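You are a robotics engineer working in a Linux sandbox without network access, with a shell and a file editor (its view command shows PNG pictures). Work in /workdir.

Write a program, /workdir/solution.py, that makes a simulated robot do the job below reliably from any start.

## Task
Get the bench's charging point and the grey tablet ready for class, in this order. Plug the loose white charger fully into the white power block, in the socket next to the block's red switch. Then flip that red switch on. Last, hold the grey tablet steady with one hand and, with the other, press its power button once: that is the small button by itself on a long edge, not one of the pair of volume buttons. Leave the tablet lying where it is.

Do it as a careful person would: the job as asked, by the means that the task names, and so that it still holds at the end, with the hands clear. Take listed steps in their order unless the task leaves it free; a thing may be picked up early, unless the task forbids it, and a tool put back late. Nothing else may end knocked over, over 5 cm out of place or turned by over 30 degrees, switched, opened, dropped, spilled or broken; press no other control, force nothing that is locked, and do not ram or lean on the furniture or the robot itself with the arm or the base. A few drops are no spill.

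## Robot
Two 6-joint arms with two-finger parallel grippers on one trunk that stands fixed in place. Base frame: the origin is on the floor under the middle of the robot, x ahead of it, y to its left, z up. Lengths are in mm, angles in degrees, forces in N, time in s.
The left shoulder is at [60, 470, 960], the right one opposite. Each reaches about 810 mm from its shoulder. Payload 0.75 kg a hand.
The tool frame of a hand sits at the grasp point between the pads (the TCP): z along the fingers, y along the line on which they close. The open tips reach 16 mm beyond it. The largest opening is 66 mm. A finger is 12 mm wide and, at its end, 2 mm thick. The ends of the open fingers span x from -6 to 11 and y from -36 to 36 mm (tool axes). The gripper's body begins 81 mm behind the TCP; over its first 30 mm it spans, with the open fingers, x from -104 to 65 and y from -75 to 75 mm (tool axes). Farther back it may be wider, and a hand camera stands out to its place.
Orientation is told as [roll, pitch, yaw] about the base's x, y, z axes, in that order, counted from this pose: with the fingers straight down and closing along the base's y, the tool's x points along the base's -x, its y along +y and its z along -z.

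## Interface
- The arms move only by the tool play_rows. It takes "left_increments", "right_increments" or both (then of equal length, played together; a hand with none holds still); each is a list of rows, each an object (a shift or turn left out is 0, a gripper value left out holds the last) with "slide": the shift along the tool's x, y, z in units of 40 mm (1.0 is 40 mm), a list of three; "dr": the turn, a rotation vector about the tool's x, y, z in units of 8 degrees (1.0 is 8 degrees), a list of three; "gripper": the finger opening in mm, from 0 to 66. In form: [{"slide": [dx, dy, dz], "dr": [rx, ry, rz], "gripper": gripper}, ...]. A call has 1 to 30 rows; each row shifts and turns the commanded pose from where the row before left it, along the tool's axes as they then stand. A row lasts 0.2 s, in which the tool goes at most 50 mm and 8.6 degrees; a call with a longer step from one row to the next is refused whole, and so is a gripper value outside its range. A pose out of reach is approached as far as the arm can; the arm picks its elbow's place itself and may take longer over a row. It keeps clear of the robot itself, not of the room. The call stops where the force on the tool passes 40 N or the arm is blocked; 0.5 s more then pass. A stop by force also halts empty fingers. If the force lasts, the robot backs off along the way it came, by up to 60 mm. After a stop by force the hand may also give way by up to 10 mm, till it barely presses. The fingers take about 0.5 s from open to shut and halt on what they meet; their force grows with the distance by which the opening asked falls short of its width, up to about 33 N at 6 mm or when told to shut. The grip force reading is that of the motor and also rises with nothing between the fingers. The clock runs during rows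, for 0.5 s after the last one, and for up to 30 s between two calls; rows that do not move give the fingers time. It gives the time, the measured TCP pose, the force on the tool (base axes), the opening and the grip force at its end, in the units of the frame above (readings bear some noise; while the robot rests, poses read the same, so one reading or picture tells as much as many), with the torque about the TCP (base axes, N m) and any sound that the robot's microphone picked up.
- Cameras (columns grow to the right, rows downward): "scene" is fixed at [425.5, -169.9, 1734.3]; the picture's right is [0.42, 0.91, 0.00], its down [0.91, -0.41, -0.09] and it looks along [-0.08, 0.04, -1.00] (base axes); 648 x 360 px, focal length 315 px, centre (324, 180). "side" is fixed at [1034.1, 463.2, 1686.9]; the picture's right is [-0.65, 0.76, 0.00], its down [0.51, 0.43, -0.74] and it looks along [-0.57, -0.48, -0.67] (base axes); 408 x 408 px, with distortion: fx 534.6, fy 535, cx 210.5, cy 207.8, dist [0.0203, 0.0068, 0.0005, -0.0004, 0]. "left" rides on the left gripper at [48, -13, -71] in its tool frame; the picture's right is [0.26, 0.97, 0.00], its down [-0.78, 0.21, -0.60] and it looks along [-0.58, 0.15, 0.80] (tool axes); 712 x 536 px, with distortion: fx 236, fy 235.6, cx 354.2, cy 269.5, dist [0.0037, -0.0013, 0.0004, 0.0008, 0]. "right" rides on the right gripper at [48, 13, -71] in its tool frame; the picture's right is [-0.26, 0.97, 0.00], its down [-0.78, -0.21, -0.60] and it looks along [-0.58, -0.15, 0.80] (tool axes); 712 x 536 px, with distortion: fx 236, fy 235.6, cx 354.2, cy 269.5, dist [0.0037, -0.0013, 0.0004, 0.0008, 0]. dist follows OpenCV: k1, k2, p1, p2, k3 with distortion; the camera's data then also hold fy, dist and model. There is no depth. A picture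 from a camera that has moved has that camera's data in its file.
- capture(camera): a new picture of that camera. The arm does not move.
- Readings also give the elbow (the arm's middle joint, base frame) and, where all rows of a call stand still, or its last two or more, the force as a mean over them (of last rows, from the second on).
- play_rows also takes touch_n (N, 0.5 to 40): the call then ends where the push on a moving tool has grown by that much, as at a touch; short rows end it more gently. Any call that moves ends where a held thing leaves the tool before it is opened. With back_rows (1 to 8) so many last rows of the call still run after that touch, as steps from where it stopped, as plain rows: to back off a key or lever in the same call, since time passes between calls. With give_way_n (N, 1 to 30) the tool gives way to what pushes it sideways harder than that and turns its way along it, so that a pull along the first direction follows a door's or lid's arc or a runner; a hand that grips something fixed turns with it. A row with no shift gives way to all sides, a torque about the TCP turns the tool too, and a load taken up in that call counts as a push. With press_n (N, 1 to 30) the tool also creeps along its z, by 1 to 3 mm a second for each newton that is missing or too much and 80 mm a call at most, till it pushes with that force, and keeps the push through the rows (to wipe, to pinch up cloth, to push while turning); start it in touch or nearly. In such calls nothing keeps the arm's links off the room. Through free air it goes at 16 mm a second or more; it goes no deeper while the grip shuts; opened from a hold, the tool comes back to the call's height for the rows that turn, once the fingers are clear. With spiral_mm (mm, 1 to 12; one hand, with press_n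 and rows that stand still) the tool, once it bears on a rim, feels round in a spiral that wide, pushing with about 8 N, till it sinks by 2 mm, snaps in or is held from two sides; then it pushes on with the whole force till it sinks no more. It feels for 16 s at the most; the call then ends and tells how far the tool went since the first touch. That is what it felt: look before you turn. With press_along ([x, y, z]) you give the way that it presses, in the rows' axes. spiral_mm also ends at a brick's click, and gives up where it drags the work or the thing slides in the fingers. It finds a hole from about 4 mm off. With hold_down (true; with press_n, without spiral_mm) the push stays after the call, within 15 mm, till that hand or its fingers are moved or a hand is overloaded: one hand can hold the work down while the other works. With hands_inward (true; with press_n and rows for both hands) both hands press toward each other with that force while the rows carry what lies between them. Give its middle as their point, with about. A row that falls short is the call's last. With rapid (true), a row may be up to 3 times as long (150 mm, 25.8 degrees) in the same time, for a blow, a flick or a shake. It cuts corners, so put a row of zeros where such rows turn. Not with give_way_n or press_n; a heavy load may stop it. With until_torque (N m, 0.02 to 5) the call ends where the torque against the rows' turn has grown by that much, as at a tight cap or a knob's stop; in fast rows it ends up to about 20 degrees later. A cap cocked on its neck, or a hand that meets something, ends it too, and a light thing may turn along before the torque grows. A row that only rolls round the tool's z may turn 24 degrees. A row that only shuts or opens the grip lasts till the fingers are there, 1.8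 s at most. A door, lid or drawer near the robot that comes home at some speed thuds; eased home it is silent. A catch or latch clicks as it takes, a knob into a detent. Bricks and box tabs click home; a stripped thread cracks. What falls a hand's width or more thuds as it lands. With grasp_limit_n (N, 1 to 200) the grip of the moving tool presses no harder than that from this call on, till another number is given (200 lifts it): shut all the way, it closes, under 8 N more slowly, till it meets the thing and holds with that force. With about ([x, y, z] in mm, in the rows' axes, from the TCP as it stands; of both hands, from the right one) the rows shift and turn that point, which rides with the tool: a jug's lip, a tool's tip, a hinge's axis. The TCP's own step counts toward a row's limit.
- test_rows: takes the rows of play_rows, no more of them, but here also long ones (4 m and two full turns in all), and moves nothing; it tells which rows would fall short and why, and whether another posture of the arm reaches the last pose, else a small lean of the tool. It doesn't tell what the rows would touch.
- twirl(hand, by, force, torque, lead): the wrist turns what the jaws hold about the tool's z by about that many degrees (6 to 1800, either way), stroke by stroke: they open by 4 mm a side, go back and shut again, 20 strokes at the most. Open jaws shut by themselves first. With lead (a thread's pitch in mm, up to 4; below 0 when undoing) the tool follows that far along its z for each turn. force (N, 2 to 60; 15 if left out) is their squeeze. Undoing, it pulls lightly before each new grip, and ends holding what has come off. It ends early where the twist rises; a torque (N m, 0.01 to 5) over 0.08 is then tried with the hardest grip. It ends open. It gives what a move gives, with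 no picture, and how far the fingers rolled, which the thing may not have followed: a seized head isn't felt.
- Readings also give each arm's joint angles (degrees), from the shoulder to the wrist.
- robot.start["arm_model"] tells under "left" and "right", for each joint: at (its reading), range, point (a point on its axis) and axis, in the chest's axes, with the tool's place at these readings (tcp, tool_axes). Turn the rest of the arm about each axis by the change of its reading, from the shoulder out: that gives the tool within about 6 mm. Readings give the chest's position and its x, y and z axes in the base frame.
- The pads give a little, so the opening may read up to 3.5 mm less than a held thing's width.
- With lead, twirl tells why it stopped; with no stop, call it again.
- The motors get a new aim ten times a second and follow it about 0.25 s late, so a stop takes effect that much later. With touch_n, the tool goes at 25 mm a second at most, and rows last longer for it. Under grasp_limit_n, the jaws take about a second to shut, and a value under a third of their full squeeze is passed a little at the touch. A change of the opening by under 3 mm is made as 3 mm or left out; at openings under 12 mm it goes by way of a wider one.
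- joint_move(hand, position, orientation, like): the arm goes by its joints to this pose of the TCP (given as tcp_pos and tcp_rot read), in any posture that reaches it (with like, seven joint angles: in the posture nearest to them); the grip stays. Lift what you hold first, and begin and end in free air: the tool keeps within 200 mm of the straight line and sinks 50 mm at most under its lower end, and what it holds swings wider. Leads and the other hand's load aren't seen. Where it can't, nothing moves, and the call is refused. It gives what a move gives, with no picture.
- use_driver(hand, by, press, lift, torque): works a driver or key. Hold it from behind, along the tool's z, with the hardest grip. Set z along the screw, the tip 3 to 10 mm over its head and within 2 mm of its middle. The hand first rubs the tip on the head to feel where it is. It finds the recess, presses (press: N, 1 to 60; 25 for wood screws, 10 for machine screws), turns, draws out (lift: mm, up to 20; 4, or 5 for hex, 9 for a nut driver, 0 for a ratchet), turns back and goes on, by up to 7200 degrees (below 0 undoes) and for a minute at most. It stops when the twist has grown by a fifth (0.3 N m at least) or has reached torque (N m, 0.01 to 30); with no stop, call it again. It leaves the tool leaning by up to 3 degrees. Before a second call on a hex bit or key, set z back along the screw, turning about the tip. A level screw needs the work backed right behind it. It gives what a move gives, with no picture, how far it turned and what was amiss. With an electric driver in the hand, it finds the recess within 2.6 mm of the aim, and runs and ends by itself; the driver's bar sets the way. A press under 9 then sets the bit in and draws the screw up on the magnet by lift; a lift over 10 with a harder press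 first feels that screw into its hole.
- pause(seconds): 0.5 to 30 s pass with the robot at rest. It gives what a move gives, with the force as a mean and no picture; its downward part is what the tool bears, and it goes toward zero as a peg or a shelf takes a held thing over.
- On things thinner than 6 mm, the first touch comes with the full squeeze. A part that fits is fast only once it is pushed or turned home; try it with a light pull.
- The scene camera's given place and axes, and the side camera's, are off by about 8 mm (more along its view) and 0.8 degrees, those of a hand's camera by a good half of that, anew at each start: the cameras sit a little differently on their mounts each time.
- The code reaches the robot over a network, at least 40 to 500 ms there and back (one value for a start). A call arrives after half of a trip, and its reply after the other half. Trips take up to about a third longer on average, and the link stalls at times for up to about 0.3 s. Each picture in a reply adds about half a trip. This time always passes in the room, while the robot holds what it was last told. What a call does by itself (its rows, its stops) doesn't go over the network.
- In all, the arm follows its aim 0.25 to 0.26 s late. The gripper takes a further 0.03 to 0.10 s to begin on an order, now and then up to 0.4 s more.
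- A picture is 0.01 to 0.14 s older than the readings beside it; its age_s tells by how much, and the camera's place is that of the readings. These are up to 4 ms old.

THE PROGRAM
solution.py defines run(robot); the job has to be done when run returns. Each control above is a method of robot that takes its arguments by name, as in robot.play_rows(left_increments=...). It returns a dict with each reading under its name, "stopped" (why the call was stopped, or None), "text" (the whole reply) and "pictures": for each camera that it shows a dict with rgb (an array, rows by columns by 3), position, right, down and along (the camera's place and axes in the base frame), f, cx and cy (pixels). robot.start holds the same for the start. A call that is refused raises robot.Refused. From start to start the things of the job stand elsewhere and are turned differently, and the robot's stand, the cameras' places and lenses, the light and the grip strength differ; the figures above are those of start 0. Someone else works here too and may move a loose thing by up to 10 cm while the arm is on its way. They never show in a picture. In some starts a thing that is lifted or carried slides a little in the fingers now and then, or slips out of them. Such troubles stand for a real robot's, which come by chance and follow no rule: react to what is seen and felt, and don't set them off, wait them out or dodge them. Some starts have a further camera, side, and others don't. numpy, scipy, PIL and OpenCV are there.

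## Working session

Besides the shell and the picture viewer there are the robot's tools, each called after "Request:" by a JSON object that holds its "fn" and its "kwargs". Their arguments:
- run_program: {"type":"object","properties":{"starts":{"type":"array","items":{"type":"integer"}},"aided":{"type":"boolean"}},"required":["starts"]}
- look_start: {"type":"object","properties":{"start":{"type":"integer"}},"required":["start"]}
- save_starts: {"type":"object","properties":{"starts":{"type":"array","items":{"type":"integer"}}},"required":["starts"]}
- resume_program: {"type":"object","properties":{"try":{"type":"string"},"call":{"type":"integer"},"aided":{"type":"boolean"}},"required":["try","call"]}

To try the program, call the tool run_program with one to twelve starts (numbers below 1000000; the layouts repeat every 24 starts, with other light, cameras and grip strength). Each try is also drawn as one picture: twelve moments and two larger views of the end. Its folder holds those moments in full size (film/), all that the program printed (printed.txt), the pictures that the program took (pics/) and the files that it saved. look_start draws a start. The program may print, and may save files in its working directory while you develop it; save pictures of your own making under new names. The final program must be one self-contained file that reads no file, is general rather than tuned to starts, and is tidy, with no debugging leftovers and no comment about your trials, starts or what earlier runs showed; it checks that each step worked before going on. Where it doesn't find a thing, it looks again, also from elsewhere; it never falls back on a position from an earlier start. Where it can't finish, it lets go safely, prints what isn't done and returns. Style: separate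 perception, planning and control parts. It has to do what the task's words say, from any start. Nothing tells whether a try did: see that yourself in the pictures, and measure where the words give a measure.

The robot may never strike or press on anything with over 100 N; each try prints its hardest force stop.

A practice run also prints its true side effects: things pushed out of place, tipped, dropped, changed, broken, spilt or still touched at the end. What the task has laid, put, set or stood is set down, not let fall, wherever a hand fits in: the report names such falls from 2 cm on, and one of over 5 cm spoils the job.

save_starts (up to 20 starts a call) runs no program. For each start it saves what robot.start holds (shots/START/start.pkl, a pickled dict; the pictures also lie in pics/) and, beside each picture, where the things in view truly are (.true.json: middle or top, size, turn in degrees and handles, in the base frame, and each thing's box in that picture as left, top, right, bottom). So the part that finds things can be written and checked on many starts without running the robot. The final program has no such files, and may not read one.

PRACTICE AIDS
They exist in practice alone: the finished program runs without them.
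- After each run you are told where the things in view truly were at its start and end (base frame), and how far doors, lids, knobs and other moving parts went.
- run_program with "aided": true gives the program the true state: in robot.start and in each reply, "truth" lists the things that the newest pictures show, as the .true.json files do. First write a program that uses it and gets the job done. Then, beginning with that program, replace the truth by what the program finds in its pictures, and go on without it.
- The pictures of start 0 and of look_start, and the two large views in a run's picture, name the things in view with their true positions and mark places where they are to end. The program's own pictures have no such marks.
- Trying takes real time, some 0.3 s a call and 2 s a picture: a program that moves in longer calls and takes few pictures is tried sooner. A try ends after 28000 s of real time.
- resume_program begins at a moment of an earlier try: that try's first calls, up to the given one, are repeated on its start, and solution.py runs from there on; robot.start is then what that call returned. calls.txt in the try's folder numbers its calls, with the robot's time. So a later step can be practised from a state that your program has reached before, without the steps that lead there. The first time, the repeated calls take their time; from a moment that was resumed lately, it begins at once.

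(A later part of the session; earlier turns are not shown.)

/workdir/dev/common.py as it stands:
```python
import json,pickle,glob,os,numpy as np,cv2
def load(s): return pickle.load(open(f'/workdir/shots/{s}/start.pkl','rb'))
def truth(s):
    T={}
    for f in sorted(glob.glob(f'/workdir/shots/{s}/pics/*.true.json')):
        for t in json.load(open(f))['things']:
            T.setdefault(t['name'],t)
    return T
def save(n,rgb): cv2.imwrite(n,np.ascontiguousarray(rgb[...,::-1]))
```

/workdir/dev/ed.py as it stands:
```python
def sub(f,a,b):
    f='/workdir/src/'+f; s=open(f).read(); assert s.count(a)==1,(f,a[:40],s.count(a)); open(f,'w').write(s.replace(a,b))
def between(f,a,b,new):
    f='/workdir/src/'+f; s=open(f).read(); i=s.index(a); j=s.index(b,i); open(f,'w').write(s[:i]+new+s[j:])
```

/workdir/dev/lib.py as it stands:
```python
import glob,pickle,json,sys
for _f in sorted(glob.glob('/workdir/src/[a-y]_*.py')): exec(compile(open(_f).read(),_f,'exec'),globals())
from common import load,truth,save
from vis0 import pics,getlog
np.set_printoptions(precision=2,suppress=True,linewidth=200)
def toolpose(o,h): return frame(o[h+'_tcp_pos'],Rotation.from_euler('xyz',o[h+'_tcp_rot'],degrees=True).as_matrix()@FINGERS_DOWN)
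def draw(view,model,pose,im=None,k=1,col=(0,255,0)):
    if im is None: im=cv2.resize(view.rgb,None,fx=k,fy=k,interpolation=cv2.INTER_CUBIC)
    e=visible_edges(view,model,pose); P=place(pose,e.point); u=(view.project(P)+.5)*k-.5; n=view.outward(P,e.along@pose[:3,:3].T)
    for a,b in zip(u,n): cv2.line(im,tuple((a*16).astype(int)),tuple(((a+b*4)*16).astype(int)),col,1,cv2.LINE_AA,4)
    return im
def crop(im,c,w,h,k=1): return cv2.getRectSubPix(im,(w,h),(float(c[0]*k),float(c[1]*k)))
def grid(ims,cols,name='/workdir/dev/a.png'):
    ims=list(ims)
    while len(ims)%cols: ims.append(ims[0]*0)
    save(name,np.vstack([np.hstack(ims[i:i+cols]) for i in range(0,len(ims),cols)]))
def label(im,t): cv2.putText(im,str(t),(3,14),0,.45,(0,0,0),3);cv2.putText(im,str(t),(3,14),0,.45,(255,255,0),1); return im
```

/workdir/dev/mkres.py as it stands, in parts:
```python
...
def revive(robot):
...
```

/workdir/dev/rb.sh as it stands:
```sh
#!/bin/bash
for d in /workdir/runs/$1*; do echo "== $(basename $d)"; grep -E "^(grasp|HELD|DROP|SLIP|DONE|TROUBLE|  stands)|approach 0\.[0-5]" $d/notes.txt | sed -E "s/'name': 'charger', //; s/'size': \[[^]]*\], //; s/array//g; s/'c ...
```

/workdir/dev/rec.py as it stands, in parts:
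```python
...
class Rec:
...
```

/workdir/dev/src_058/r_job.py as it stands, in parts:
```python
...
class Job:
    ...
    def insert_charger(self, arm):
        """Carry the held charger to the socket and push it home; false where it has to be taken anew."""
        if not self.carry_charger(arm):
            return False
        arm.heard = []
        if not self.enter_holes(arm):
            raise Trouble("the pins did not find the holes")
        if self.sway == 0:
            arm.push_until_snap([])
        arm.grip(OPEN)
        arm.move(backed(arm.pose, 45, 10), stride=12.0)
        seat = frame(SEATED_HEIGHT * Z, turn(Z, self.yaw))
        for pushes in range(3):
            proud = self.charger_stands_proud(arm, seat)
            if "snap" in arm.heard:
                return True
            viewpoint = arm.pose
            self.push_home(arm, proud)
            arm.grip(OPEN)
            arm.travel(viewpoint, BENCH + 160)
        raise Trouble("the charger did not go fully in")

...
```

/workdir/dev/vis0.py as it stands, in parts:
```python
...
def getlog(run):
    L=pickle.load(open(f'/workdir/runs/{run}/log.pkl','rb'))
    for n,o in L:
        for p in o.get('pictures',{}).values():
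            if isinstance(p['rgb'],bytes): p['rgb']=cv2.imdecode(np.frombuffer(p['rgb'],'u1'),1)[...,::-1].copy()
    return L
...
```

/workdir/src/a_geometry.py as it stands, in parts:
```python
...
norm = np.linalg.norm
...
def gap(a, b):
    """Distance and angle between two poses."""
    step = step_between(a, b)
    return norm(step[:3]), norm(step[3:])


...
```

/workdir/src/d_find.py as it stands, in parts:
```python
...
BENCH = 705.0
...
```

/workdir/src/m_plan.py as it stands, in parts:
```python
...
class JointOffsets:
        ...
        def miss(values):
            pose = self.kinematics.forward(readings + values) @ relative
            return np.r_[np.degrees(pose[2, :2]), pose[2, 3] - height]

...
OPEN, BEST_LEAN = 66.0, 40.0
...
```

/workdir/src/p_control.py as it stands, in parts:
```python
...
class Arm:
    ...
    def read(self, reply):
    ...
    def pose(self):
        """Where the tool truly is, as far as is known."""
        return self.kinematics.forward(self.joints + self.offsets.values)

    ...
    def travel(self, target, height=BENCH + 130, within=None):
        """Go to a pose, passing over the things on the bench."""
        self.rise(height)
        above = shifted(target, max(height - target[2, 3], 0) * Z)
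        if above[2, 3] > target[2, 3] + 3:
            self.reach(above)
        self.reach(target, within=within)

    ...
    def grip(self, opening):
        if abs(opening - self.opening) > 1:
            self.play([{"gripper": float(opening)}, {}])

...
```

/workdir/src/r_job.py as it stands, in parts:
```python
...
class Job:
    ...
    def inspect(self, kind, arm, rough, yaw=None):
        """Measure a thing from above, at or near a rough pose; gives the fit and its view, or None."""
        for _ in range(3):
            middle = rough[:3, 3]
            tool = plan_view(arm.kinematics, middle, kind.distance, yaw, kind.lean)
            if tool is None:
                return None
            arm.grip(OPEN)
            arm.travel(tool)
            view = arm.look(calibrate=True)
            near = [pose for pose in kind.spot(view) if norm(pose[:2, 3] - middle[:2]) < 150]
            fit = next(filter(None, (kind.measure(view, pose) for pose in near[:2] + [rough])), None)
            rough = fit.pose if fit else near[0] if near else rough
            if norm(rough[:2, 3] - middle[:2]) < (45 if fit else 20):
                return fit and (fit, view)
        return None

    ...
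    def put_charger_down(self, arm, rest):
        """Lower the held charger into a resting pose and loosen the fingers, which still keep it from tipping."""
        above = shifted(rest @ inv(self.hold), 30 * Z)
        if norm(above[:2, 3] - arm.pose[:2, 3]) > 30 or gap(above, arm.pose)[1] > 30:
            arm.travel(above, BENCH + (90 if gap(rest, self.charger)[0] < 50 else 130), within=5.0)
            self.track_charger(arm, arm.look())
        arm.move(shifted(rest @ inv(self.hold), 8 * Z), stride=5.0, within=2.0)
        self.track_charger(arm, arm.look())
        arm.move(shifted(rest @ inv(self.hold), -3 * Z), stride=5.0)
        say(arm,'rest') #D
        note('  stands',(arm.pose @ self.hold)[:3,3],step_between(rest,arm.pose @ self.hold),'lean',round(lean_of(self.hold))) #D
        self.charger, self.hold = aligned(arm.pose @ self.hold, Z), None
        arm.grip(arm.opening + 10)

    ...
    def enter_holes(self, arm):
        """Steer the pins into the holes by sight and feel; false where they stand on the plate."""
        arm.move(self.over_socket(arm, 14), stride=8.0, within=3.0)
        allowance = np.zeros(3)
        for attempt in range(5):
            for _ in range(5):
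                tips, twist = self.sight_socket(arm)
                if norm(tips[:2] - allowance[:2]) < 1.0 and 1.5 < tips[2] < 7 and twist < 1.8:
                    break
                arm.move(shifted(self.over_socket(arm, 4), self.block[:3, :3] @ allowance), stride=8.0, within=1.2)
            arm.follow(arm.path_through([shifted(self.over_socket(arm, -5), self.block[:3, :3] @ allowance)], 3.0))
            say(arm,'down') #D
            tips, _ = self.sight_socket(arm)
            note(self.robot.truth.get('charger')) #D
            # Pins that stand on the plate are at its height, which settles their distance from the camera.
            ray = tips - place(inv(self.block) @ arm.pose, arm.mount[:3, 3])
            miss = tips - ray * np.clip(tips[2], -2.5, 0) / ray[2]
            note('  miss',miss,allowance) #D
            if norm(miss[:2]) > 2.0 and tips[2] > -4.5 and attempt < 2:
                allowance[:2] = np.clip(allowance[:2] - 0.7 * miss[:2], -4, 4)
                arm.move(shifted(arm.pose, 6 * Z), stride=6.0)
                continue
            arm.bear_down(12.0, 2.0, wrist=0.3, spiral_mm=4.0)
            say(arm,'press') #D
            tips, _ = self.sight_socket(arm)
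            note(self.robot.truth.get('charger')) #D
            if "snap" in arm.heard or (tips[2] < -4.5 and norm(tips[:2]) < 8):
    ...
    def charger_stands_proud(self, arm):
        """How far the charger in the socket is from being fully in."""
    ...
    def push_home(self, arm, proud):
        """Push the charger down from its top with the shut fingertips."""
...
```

View /workdir/dev/a.png

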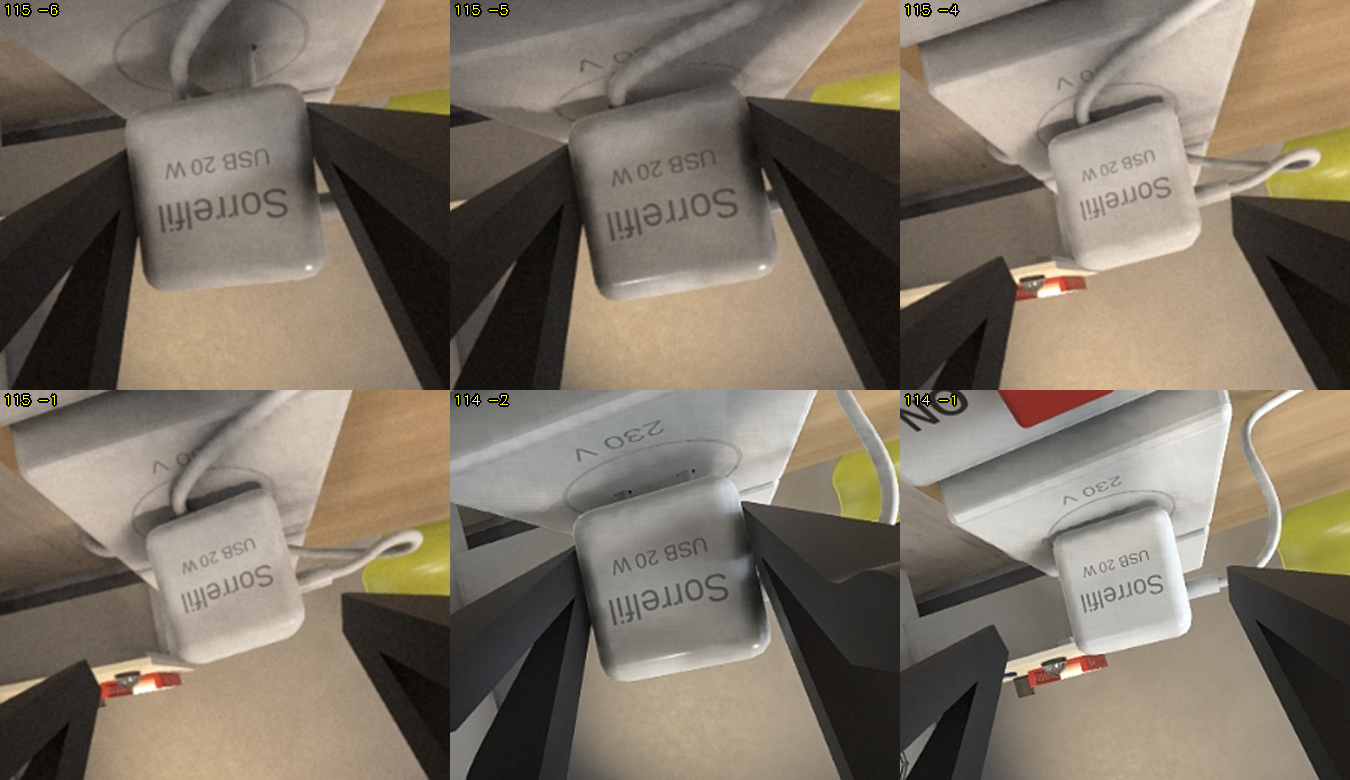

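```bash
cd /workdir; awk '/^grasp 338/,/^grasp 675/' runs/071_start112/notes.txt | cut -c1-250 | sed -E "s/'name': 'charger', //; s/'size': \[[^]]*\], //;s/'foot_top_z':.*//" | grep -v "^  hold" | cut -c1-170; cd dev; cat > t62.py <<'E'
from lib import *
L=getlog(sys.argv[1]); last=None; k=0
for i,(n,o) in enumerate(L):
    if n!='tag' and isinstance(o,dict):
        k+=1
        for t in o.get('truth') or []:
            if t.get('name')=='power block switch':
                if t.get('now')!=last: print(i,k,n,o.get('clock'),t.get('now')); last=t.get('now')
        if o.get('heard'): print('   heard',i,k,o['clock'],o['heard'])
E
python3 t62.py 071_start112
```

```text
grasp 338 [ 400. -291.  720.] up [ 0. -1.  0.] -138 z [ 0.   0.8 -0.6] -> False | true [395.0, -285.0, 720.0] -139.0 90
  approach 0.87 158 [-1.68 -1.71  0.47  0.93  1.36 -0.28] [  8.37   1.04 -72.65   0.61   1.46  -0.98]
  approach 0.89 162 [ 0.77  1.47  0.03  0.7   0.03 -0.41] [  0.66   1.8  -23.6   -0.12   1.45  -0.1 ] False
  approach 0.73 166 [-0.18  0.08  0.34  0.96  1.06 -0.32] [ 1.23 -0.76 -1.08  0.4   0.93 -0.88] False
109 shut t 214.0 [ 401.6  -289.75  733.02] q [11.1 45.6 98.3 38.1 64.5 32.1] F [-9.9 -0.6 -0.5] w 43.0 33.4 
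  socket 0.84 108 [-4.81  3.92 35.64] [-1.78 -0.27 -0.04] 0.0 [36.15 96.72]
HELD 416 222.2 -90.0
  socket 0.99 60 [-2.32 -0.11 12.32] [-0.1   0.03 -0.13] 0.0 [39.38 97.42]
  socket 0.93 60 [0.09 0.61 5.03] [-0.11 -0.04  0.22] 0.0 [40.89 96.59]
122 down t 230.8 [ 622.   -286.48  795.15] q [  24.5   42.1   95.8 -105.9   19.9  121.2] F [-12.8  -6.1   9.8] w 43.0 33.0 
  socket 0.9 60 [ 4.22  2.17 -1.34] [ 0.53 -0.1   0.22] 0.0 [42.14 95.81]
{'centre': [630.0, -283.0, 788.0], 'yaw': -90.0, 'tilt': 0, 
  miss [1.42 2.51 0.  ] [0. 0. 0.]
  socket 0.97 60 [3.77 4.49 3.41] [0.24 0.22 0.56] 0.0 [41.45 95.74]
  socket 0.96 60 [-1.47 -2.93  6.06] [-0.17 -0.31  0.07] 0.0 [40.43 97.45]
  socket 0.98 60 [-0.8  -0.13  4.63] [-0.18  0.09  0.27] 0.0 [40.87 97.28]
  socket 0.81 63 [-2.54 -2.3   1.04] [-0.4   0.04 -0.3 ] 0.0 [41.07 97.55]
  socket 0.95 60 [-0.41 -1.15  4.32] [-0.19 -0.1   0.17] 0.0 [40.91 97.43]
141 down t 247.3 [ 618.17 -289.72  791.7 ] q [  24.2   42.1   97.7 -113.6   20.5  128.9] F [4.9 2.1 4.2] w 43.0 32.6 
  socket 0.74 66 [-0.54 -0.85 -2.99] [ 0.85 -0.09  0.15] 0.0 [42.07 97.67]
{'centre': [627.0, -286.0, 784.0], 'yaw': -90.0, 'tilt': 1, 
  miss [-6.19 -0.15 -0.49] [-1.   -1.76  0.  ]
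  socket 0.86 63 [-1.   -1.55  0.65] [-0.15  0.31  0.25] 0.0 [41.31 97.79]
  socket 0.97 60 [ 3.31 -1.59  3.82] [-0.27  0.11 -0.33] 0.0 [41.42 96.59]
148 down t 253.3 [ 623.74 -289.85  794.8 ] q [  24.    42.3   96.4 -111.5   20.2  126.2] F [-12.7  -4.9  11.4] w 43.0 32.9 
  socket 0.97 60 [ 5.51 -1.19 -0.01] [ 0.3  -0.14  0.13] 0.0 [42.31 96.39]
{'centre': [632.0, -286.0, 788.0], 'yaw': -89.0, 'tilt': 2, 
  miss [ 5.48 -1.18  0.  ] [ 3.33 -1.65  0.  ]
150 press t 272.0 [ 620.73 -295.15  793.87] q [  24.9   42.9   98.4 -118.8   26.   136. ] F [ 1.1 -5.9 17.5] w 43.0 33.3 ['the right tool went since the first touch: [-5.
  socket 0.91 60 [ 4.81 -6.96  0.05] [ 3.99 -0.26 -2.44] 0.0 [42.93 98.37]
{'centre': [630.0, -292.0, 787.0], 'yaw': -92.0, 'tilt': 6, 
  socket 0.83 64 [ 0.3  -3.29  0.3 ] [ 2.98 -0.04 -2.08] 0.0 [42.42 98.36]
  socket 0.91 63 [ 0.76 -0.37 -1.94] [-1.   -1.08  0.75] 0.0 [41.94 96.78]
  socket 0.97 60 [ 0.83 -0.66  2.12] [-0.66  0.06  0.26] 0.0 [41.41 97.39]
  socket 0.96 60 [ 3.66 -2.8   4.37] [-0.28  0.17 -0.19] 0.0 [41.43 97.24]
  socket 0.97 60 [ 2.64 -1.2   3.43] [-0.37 -0.56  0.33] 0.0 [41.55 97.36]
169 down t 289.1 [ 623.45 -290.91  794.74] q [  24.1   42.5   97.1 -115.9   21.6  131.1] F [-13.   -4.8  11.7] w 42.8 33.5 
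  socket 0.91 60 [ 5.43 -2.19  0.1 ] [ 0.55 -0.28 -0.33] 0.0 [42.46 97.12]
{'centre': [632.0, -287.0, 788.0], 'yaw': -90.0, 'tilt': 2, 
  miss [ 5.43 -2.19  0.1 ] [ 3.33 -1.65  0.  ]
171 press t 306.9 [ 617.87 -295.48  793.91] q [  24.6   42.7  100.2 -126.3   26.9  142.6] F [ -4.1 -10.3  20.5] w 42.8 33.0 ['the right tool went since the first touch: [
  socket 0.84 64 [ 1.78 -6.72  0.13] [ 4.61 -0.19 -1.02] 0.0 [ 42.67 100.22]
{'centre': [627.0, -292.0, 787.0], 'yaw': -91.0, 'tilt': 6, 
  socket 0.79 68 [-2.28 -0.07 -0.64] [ 3.27  0.49 -0.37] 0.0 [ 42.23 100.17]
  socket 0.93 60 [ 2.88 -4.8   0.8 ] [-0.56 -0.55  0.22] 0.0 [41.83 97.35]
  socket 0.96 60 [ 3.43 -1.69  3.75] [-0.12 -0.05 -0.04] 0.0 [41.67 97.36]
185 down t 319.5 [ 623.65 -289.91  794.54] q [  24.2   42.5   96.9 -115.3   21.5  130.8] F [-13.2  -5.6  10.9] w 42.8 33.0 
  socket 0.95 60 [ 5.28 -1.14 -0.06] [ 0.23 -0.14 -0.13] 0.0 [42.55 96.9 ]
{'centre': [632.0, -286.0, 788.0], 'yaw': -90.0, 'tilt': 3, 
  miss [ 5.13 -1.12  0.  ] [ 3.33 -1.65  0.  ]
187 press t 337.9 [ 620.67 -296.79  793.82] q [  24.2   42.9   99.7 -126.4   26.4  142.5] F [ 6.  -4.4 15.9] w 42.8 32.3 ['the right tool went since the first touch: [-4.
  socket 0.85 60 [ 4.88 -7.81 -0.07] [ 4.19  0.11 -0.7 ] 0.0 [42.86 99.69]
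{'centre': [629.0, -293.0, 787.0], 'yaw': -91.0, 'tilt': 7, 
199 rest t 354.2 [ 402.09 -287.52  737.22] q [12.1 43.6 99.9 37.2 61.9 33.3] F [-10.8  -5.   16.9] w 43.0 32.5 
  stands [ 403.52 -288.69  723.13] [-2.45 -2.75 -0.25 -0.1   0.15  0.65] lean -1
grasp 675 [ 399. -288.  724.] up [-0.1 -1.  -0.1] -147 z [ 0.   0.8 -0.6] -> False | true [395.0, -281.0, 720.0] -147.0 90
0 1 start 0.0 -12.0
643 191 play_rows 345.7 11.9
   heard 643 191 345.7 click
   heard 847 252 440.9 snap
```

```bash
cd /workdir/dev; cat > t63.py <<'E'
import glob,re,numpy as np
rows=[]
for f in sorted(glob.glob('/workdir/runs/0[3-7]*/notes.txt')):
    L=open(f).read().split('\n'); 
    for i,l in enumerate(L):
        if re.match(r'\d+ down ',l):
            blk=L[i:i+6]; s=[x for x in blk if x.startswith('  socket')]; t=[x for x in blk if x.startswith("{'name': 'charger'")]; m=[x for x in blk if x.startswith('  miss')]
            if not(s and t and m): continue
            w=float(re.search(r' w ([\d.]+)',l)[1]); tips=np.array(re.search(r'\[([^]]*)\]',s[0])[1].split(),float); z=eval(t[0])['centre'][2]; miss=np.array(re.search(r'\[([^]]*)\]',m[0])[1].split(),float)
            rows.append((w>38,z,tips[2],np.hypot(*tips[:2]),np.hypot(*miss[:2]),f.split('/')[3][:3]))
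for front in (False,True):
    print('front' if front else 'side')
    for z in sorted(set(r[1] for r in rows if r[0]==front)):
        print(z,' '.join(f"{r[2]:.1f}/{r[3]:.1f}/{r[4]:.1f}" for r in sorted(rows,key=lambda r:r[2]) if r[0]==front and r[1]==z))
E
python3 t63.py
```

```text
side
784.0 -4.0/1.5/2.8
785.0 -3.8/3.3/0.4
786.0 -3.0/0.7/1.2
787.0 -1.9/1.4/0.6
788.0 -1.6/1.7/0.2 -1.4/2.1/0.7 -1.2/3.1/2.4 -1.1/0.8/0.5 -1.1/1.1/0.5 -1.1/0.8/0.2 -0.9/3.4/2.7 -0.9/1.6/2.0 -0.8/1.8/1.6 -0.8/1.6/1.7 -0.7/0.7/1.4 -0.6/3.8/3.5 -0.3/1.5/1.2 -0.1/0.7/0.7 0.2/3.9/3.9
789.0 -3.6/2.7/2.9 -1.9/0.9/2.9 -1.6/2.1/2.1 -1.1/1.5/0.8 0.5/3.8/3.8 1.4/4.1/4.1 2.0/2.4/2.4 2.4/2.8/2.8
790.0 -2.2/3.5/1.7
front
783.0 -3.9/0.5/4.9
784.0 -3.5/0.7/5.5 -3.5/1.4/6.0 -3.4/1.4/3.6 -3.3/1.0/5.9 -3.2/1.7/3.3 -3.0/1.0/6.2
785.0 -2.5/0.8/4.7 -2.4/1.2/3.4
786.0 -1.6/1.1/2.9 -1.1/1.3/1.8
787.0 -1.4/0.8/2.8 -1.0/2.5/1.6 -0.8/2.5/3.3 -0.8/1.2/0.9 -0.7/1.1/1.7 -0.6/2.3/1.1
788.0 -1.3/4.7/2.9 -0.8/1.9/1.4 -0.4/3.3/4.3 -0.3/2.6/2.2 -0.2/2.7/2.6 -0.2/4.7/4.6 -0.1/3.6/3.4 -0.1/4.7/4.6 -0.1/5.4/5.3 -0.0/5.6/5.6 -0.0/6.0/6.0 0.1/6.3/6.3 0.1/5.0/5.0 0.1/5.9/5.9 0.2/6.3/6.3 0.2/6.6/6.6 0.3/2.4/2.4 0.3/6.1/6.1 0.6/4.1/4.1
```

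```bash
cd /workdir/dev; cat > e.py <<'E'
from ed import *
sub('r_job.py','''        if norm(above[:2, 3] - arm.pose[:2, 3]) > 30 or gap(above, arm.pose)[1] > 30:
            arm.travel(above, BENCH + (90 if gap(rest, self.charger)[0] < 50 else 130), within=5.0)''','''        way = norm(above[:2, 3] - arm.pose[:2, 3])
        if way > 30 or gap(above, arm.pose)[1] > 30:
            arm.travel(above, BENCH + (90 if way < 50 else 130), within=5.0)''')
sub('r_job.py','''        for attempt in range(5):
            for _ in range(5):
                tips, twist''','''        for attempt in range(6):
            for _ in range(5):
                tips, twist''')
sub('r_job.py','''            if norm(miss[:2]) > 2.0 and tips[2] > -4.5 and attempt < 2:''','''            entered = tips[2] < (-2.2 if norm(tips[:2]) < 2.0 else -4.5)
            if not entered and norm(miss[:2]) > 2.0 and attempt % 3 < 2:''')
E
python3 e.py; cat mkres.py; cat rec.py; tail -12 ../runs/071_start114/calls.txt | cut -c1-120; grep -h "^  proud" ../runs/0[56]*/notes.txt ../runs/07*/notes.txt | sed -E "s/.*\[([^]]*)\] \{.*'centre': \[([^]]*)\].*'tilt': ([0-9]+).*/\1 | \2 | \3/" | awk '{printf "%s/%s/%s z%s t%s; ", $3,$4,$5,$10,$12}' | cut -c1-3000
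```

```text
"""mkres.py run call exp.py : solution.py for a resumed experiment, with the job's state rebuilt"""
from lib import *
L=getlog(sys.argv[1]); st=L[0][1]; call=int(sys.argv[2])
S={k:st[k] for k in ('arm_model','chest position','chest axes')}
class R: start=st
for h in ('left','right'):
    p=st['pictures'][h]; p['rgb']=np.zeros((4,4,3),np.uint8)
arms={h:Arm(R,h) for h in ('left','right')}; n=-1; state={}
for name,o in L:
    if name!='tag':
        n+=1
        if n>call: break
        if 'right_tcp_pos' in o: last=o
    elif o['name']=='look':
        a=arms[o['hand']]; a.read(last); a.offsets.values=a.kinematics.solve(o['tool'],a.joints)-a.joints; a.mount=inv(o['tool'])@o['pose']
    elif o['name']=='follow': arms[o['hand']].slack=o['slack']
    elif o['name']=='fit' and o['fit'][1]>0.55:
        key={'together':'tablet','tablet_model':'tablet','block_model':'block','charger_model':'charger'}.get(o['model'])
        if key: state[key]=o['fit'][0].tolist()
A={h:dict(offsets=a.offsets.values.tolist(),mount=a.mount.tolist(),stated=a.stated_mount.tolist(),slack=np.array(a.slack).tolist()) for h,a in arms.items()}
src=''.join(open(f).read() for f in sorted(glob.glob('/workdir/src/[a-y]_*.py')))+open('/workdir/dev/rec.py').read()
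src+='\nSTART=%r\nARMS=%r\nSTATE=%r\n'%(S,A,state)+'''
def revive(robot):
    job=Job.__new__(Job); job.robot=robot; job.overview=job.block=job.charger=job.tablet=job.hold=None; job.yaw=-90.; job.sway=0.
    for hand,d in ARMS.items():
        a=Arm.__new__(Arm); a.robot,a.hand=robot,hand; a.kinematics=Kinematics(START,hand); a.offsets=JointOffsets(a.kinematics)
        a.offsets.values=np.array(d['offsets']); a.offsets.doubt*=0.2; a.mount=np.array(d['mount']); a.stated_mount=np.array(d['stated']); a.mount_support=1.0
        a.slack,a.heard=np.array(d['slack']),[]; a.read(robot.start); setattr(job,hand,a)
    for k,v in STATE.items(): setattr(job,k,np.array(v))
    robot.start.setdefault("pictures",{})
    return job
def blue(robot):
    o=robot.capture(camera='right'); r=o['pictures']['right']['rgb'].astype(int)
    return int(((r[...,2]-r[...,0]>70)&(r[...,1]-r[...,0]>40)).mean()*1000)
'''+open('/workdir/dev/'+sys.argv[3]).read()
open('/workdir/solution.py','w').write(src)

import pickle as _pk, time as _tm
np.set_printoptions(precision=2,suppress=True,linewidth=200)
LOG=[]; _NOTES=[]
def note(*a):
    _NOTES.append(' '.join(str(x) for x in a)); open('notes.txt','a').write(_NOTES[-1]+'\n')
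class Rec:
    def __init__(s,r): s._r=r; s.truth={}; s.n=0; s.start=r.start; s.Refused=r.Refused; LOG.append(('start',r.start))
    def __getattr__(s,n):
        def f(**k):
            o=getattr(s._r,n)(**k); o['args']=k; LOG.append((n,o)); s.n=len(LOG)-1
            if o.get('truth'): s.truth={**getattr(s,'truth',{}),**{t['name']:t for t in o['truth'][::-1]}}
            return o
        return f
def dump():
    for n,o in LOG:
        for p in o.get('pictures',{}).values():
            if not isinstance(p['rgb'],bytes): p['rgb']=cv2.imencode('.webp',np.ascontiguousarray(p['rgb'][...,::-1]),[cv2.IMWRITE_WEBP_QUALITY,101])[1].tobytes()
    _pk.dump(LOG,open('log.pkl','wb'))
def tag(name,**k): LOG.append(('tag',dict(name=name,**k)))
def say(arm,t=''):
    o=arm.reply; extra=[l for l in o['text'].split('\n') if not l.startswith(('left','right','chest','clock'))]
    note(len([1 for n,_ in LOG if n not in('tag','start')]),t,'t',o['clock'],arm.pose[:3,3],'q',arm.joints.round(1),'F',arm.force,'w',arm.opening,o[arm.hand+'_gripper_force'],extra or '')

_follow=Arm.follow
def _f(self,path,**k):
    q0,s0=self.joints.copy(),self.slack.copy(); r=_follow(self,path,**k); tag('follow',hand=self.hand,q0=q0,s0=s0,goal=path[-1],q=self.joints.copy(),slack=self.slack.copy(),n=len(path),k=k); return r
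Arm.follow=_f
75 110.3 s capture
76 116.3 s play_rows
77 116.4 s capture
78 120.7 s play_rows
79 122.6 s play_rows
80 125.6 s play_rows
81 126.8 s play_rows
82 128.6 s play_rows
83 128.7 s capture
84 130.1 s play_rows
85 131.1 s play_rows
86 135.4 s play_rows
0.98/[-0.94/-0.53 zNone t; 0.93/[/0.09 z-0.9 tNone; 0.93/[-0.58/-0.92 zNone t; 0.93/[/0.07 z-0.63] t; 0.94/[-0.95/-0.02 zNone t; 0.94/[-0.9/-0.65 zNone t; 0.91/[/1.38 z-0.45] t; 0.95/[-2.51/-1.34 zNone t; 0.92/[/0.69 z-0.79] t; 0.91/[-0.51/-0.49 zNone t; 0.91/[-1.43/-3.52 zNone t; 0.91/[/0.7 z-1.09] t; 0.91/[-0.1/-0.72 z] t; 0.91/[/0.85 z-0.48] t; 0.93/[/1.2 z-0.64] t; 0.9/[-2.98/0.26 zNone t; 0.91/[-1.55/0.3 zNone t; 0.91/[/0.04 z0.17] t; 0.97/[-1./-1.01 zNone t; 0.86/[-1.09/0.24 zNone t; 0.93/[-3.18/-0.88 zNone t; 0.96/[-0.41/-0.72 zNone t; 0.92/[-1.03/0.44 zNone t; 0.94/[-1.38/-3.13 zNone t; 0.92/[/0.82 z-0.78] t; 7.74/1.93/3.22 z777.0 t2; -0.82/0.83/-0.05 z770.0 t0; 3.9/7.89/0.48 z775.0 t0; 1.47/-2.72/0.5 z771.0 t0; 0.53/4.2/0.28 z771.0 t1; 12.6/4.84/3.85 z781.0 t5; 0.25/3.99/0.01 z771.0 t0; 7.2/4.91/-1.46 z778.0 t2; 0.48/3.39/-0.06 z771.0 t0; -0.75/3.09/0.41 z771.0 t0; -1.19/6.45/0.58 z771.0 t0; 1.43/5.62/3.22 z772.0 t4; 1.08/3.11/0.03 z771.0 t1; 0.33/-2.86/-0.16 z771.0 t0; 0.85/5.72/2.64 z772.0 t3; 3.33/4.45/-3. z774.0 t4; 3.54/7.08/-3.81 z774.0 t5; 3.73/6.63/-5.34 z774.0 t6; 3.76/7.69/-4.9 z774.0 t6; -0.88/5.12/0.08 z771.0 t0; 
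```

```bash
cd /workdir/dev; cat > e37.py <<'E'
def run(robot):
    robot=Rec(robot); job=revive(robot); arm=job.right; arm.heard=['snap']; job.empty_places=[]
    viewpoint=arm.pose
    job.charger_stands_proud(arm)
    job.push_home(arm,0.0); arm.grip(OPEN); arm.travel(viewpoint,BENCH+160); job.charger_stands_proud(arm)
    for l in _NOTES: print(l[:200])
E
python3 mkres.py 071_start114 83 e37.py
```

```text
(no output)
```

Request:
{"fn": "resume_program", "kwargs": {"try": "071_start114", "call": 83, "aided": true}}

```text
start 114: the program ran to its end; ended at 158 s after 17 calls; force stops 0; side effects: none; picture: runs/072_start114/film.png
truly, at the start (base frame, mm): charger middle [306.0, -75.0, 736.0], turned -6.0 degrees; desk socket middle [577.0, -235.0, 746.0], turned -90.0 degrees; power block switch middle [497.0, -230.0, 748.0], turned to -12.0 degrees (shut -12.0, open 12.0); tablet middle [290.0, 120.0, 710.0], turned 90.0 degrees; charging plug middle [415.0, 101.0, 708.0], turned 0.0 degrees; charging lead middle [416.0, -15.0, 710.0]; spray bottle trigger middle [730.0, 63.0, 930.0], turned to -0.0 degrees (shut 0.0, open 20.0); spray bottle middle [730.0, 100.0, 840.0], turned 90.0 degrees
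truly, at the end (base frame, mm): charger middle [577.0, -235.0, 771.0], turned -90.0 degrees; desk socket middle [577.0, -235.0, 746.0], turned -90.0 degrees; power block switch middle [497.0, -230.0, 748.0], turned to -12.0 degrees (shut -12.0, open 12.0); tablet middle [290.0, 120.0, 710.0], turned 90.0 degrees; charging lead middle [519.0, -33.0, 713.0]; charging plug middle [415.0, 101.0, 708.0], turned 0.0 degrees; tablet middle [460.0, 615.0, 710.0], turned 176.0 degrees; spray bottle trigger middle [730.0, 63.0, 930.0], turned to -0.0 degrees (shut 0.0, open 20.0); spray bottle middle [730.0, 100.0, 840.0], turned 90.0 degrees; highlighter middle [671.0, 315.0, 713.0], turned 95.0 degrees; pen middle [680.0, 375.0, 710.0], turned -4.0 degrees
truly, parts that move: power block switch turns from -12 (shut) to 12 (open) degrees: -12 at the start, -12 to -12 on the way, -12 at the end; spray bottle trigger turns from 0 (shut) to 20 (open) degrees: -0 at the start, -0 to -0 on the way, -0 at the end
  proud 0.64 0.93 [ 0.95 -0.87  0.83  5.73  2.49  0.23] {'name': 'charger', 'centre': [577.0, -236.0, 772.0], 'size': [44.0, 30.0, 63.0], 'yaw': -90.0, 'tilt': 3, 'foot_top_z': [739.0, 804.0]}
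8 ontop t 140.4 [ 588.28 -235.94  822.8 ] q [23.9 38.9 82.  -0.2 36.  -2.6] F [2.4 0.  6.1] w 0.0 25.7 
9 push [0. 0. 0.] moved [ 0.87  1.74 -1.56] t 143.9 [ 589.15 -234.19  821.24] q [24.  37.6 86.8 -0.  27.4 -2.8] F [ 9.2  4.9 29. ] w 0.0 26.0 
  proud 0.7 0.86 [-0.62 -0.34 -0.08  4.26  0.18  0.01] {'name': 'charger', 'centre': [577.0, -235.0, 771.0], 'size': [44.0, 30.0, 63.0], 'yaw': -90.0, 'tilt': 0, 'foot_top_z': [739.0, 802.0]}
```

```bash
cd /workdir/dev; python3 - <<'E'
import glob,re,numpy as np
for f in sorted(glob.glob('/workdir/runs/059*/notes.txt')+glob.glob('/workdir/runs/063*/notes.txt')):
    v=[np.array(re.search(r'\[([^]]*)\]',l)[1].split(),float)[2:5].round(1).tolist() for l in open(f) if l.startswith('  proud')]
    print(f.split('/')[3][-3:],v,end='; ')
E
```

```text
110 [[-0.5, 0.2, -0.2]]; 111 [[0.3, 1.9, 0.3]]; 112 [[0.3, 0.4, -1.2]]; 113 [[0.1, 0.8, 0.4]]; 114 [[-0.6, 2.6, 0.4]]; 115 [[-1.4, 0.1, -0.5]]; 116 [[0.6, 1.0, 0.7]]; 117 [[2.8, 1.4, -1.8], [0.5, 0.1, -0.8]]; 118 [[-0.4, -0.5, -0.1]]; 119 [[5.9, 7.2, 1.3], [-0.2, 1.1, -0.4]]; 120 [[-0.6, 0.3, 0.3]]; 121 [[1.1, -0.2, 1.3], [0.2, -0.0, -0.1]]; 122 [[1.1, -0.2, 0.2], [0.5, -0.6, -0.1]]; 123 [[-0.2, 2.6, 1.1]]; 124 [[-0.4, 0.1, -0.8]]; 125 [[-1.9, 1.4, 2.1]]; 126 [[2.5, 1.4, -1.9], [-0.0, 1.1, -1.0]]; 127 [[-1.1, 1.1, 2.0]]; 128 [[11.7, 3.6, 0.1], [1.8, 0.8, -1.0]]; 129 []; 
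```

```bash
cd /workdir/dev; cat > e.py <<'E'
from ed import *
sub('r_job.py','''        for _ in range(3):
            if "snap" in arm.heard:
                break
            self.push_home''','''        for pushes in range(3):
            if "snap" in arm.heard and (pushes or proud < 0.7):
                break
            self.push_home''')
E
python3 e.py; cat e5.py; ./mk.sh e5.py; cat ends.py; cat ../src/a_geometry.py
```

```text
_run=run
def run(robot):
    robot=Rec(robot)
    try: _run(robot)
    except Trouble as t: note('TROUBLE',t); print('TROUBLE',t)
    finally: dump()
_look=Arm.look
def _l(self,*a,**k):
    v=_look(self,*a,**k); tag('look',hand=self.hand,pose=v.pose,tool=self.pose,opening=self.opening); return v
Arm.look=_l
_fit=fit_model
def fit_model(view,model,prior,sigma,*a,**k):
    f=_fit(view,model,prior,sigma,*a,**k); tag('fit',model=model.__qualname__.split('.')[0],prior=prior,sigma=sigma,fit=tuple(f),view=view.pose); return f
"""ends.py prefix : last film frame and last hand picture of each run"""
from show import *
import os
ims=[]
for d in sorted(sum((glob.glob('/workdir/runs/'+a+'*') for a in sys.argv[1:] if a[0]!='-'),[])):
    f=sorted(glob.glob(d+'/film/*.png'))[-1]; im=cv2.imread(f)[...,::-1]; im=cv2.resize(im,(432,240),interpolation=cv2.INTER_AREA)
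    if '-h' in sys.argv:
        l=looks(os.path.basename(d))[-1]; im=np.vstack([im,cv2.resize(l['view'].rgb,(432,325),interpolation=cv2.INTER_AREA)])
    ims.append(label(np.ascontiguousarray(im),os.path.basename(d)))
grid(ims,3)
"""Plug in the charger, switch the power block on, and press the grey tablet's power button.

The file has four parts: geometry, perception, planning and control; the job's steps come last.
Poses are 4x4 matrices in the base frame, lengths are in mm and angles in degrees.
"""
from collections import namedtuple
from contextlib import suppress
from itertools import chain, product, zip_longest
from operator import itemgetter

import cv2
import numpy as np
from scipy.ndimage import label as label_runs, median_filter
from scipy.spatial import ConvexHull
from scipy.spatial.transform import Rotation

# ======================================================================================
# Geometry
# ======================================================================================

X, Y, Z = np.eye(3)
FINGERS_DOWN = np.diag([-1.0, 1.0, -1.0])
inv = np.linalg.inv
norm = np.linalg.norm


def unit(v):
    v = np.asarray(v, float)
    return v / np.maximum(norm(v, axis=-1, keepdims=True), 1e-9)


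def frame(position=(0, 0, 0), rotation=np.eye(3)):
    pose = np.eye(4)
    pose[:3, :3], pose[:3, 3] = rotation, position
    return pose


def turn(axis, degrees):
    return Rotation.from_rotvec(np.asarray(axis) * degrees, degrees=True).as_matrix()


def place(pose, points):
    return np.asarray(points, float) @ pose[:3, :3].T + pose[:3, 3]


def shifted(pose, shift):
    return frame(pose[:3, 3] + shift, pose[:3, :3])


def nudged(pose, step):
    """The pose moved by a step (shift, rotation vector) along and about its own axes."""
    return pose @ frame(step[:3], turn(step[3:], 1.0))


def step_between(start, end):
    """The step that `nudged` needs to get from one pose to the other."""
    change = inv(start) @ end
    return np.r_[change[:3, 3], Rotation.from_matrix(change[:3, :3]).as_rotvec(degrees=True)]


def gap(a, b):
    """Distance and angle between two poses."""
    step = step_between(a, b)
    return norm(step[:3]), norm(step[3:])


def heading(direction):
    return np.degrees(np.arctan2(direction[1], direction[0]))


def levelled(pose):
    return frame(pose[:3, 3], turn(Z, heading(pose[:3, 0])))


def aligned(pose, direction, most=90.0):
    """The pose turned until its nearest axis lies along a direction, if that takes no more than an angle."""
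    axis = pose[:3, np.abs(direction @ pose[:3, :3]).argmax()]
    twist = np.cross(axis * np.sign(axis @ direction), direction)
    angle = np.degrees(np.arcsin(norm(twist)))
    return frame(pose[:3, 3], turn(unit(twist), angle) @ pose[:3, :3]) if angle <= most else pose


def own_doubt(pose, doubt):
    """The doubt in a pose's place and turn, told in its own axes instead of the base's."""
    return np.sqrt(np.reshape(doubt, (2, 3)) ** 2 @ pose[:3, :3] ** 2).ravel()
```

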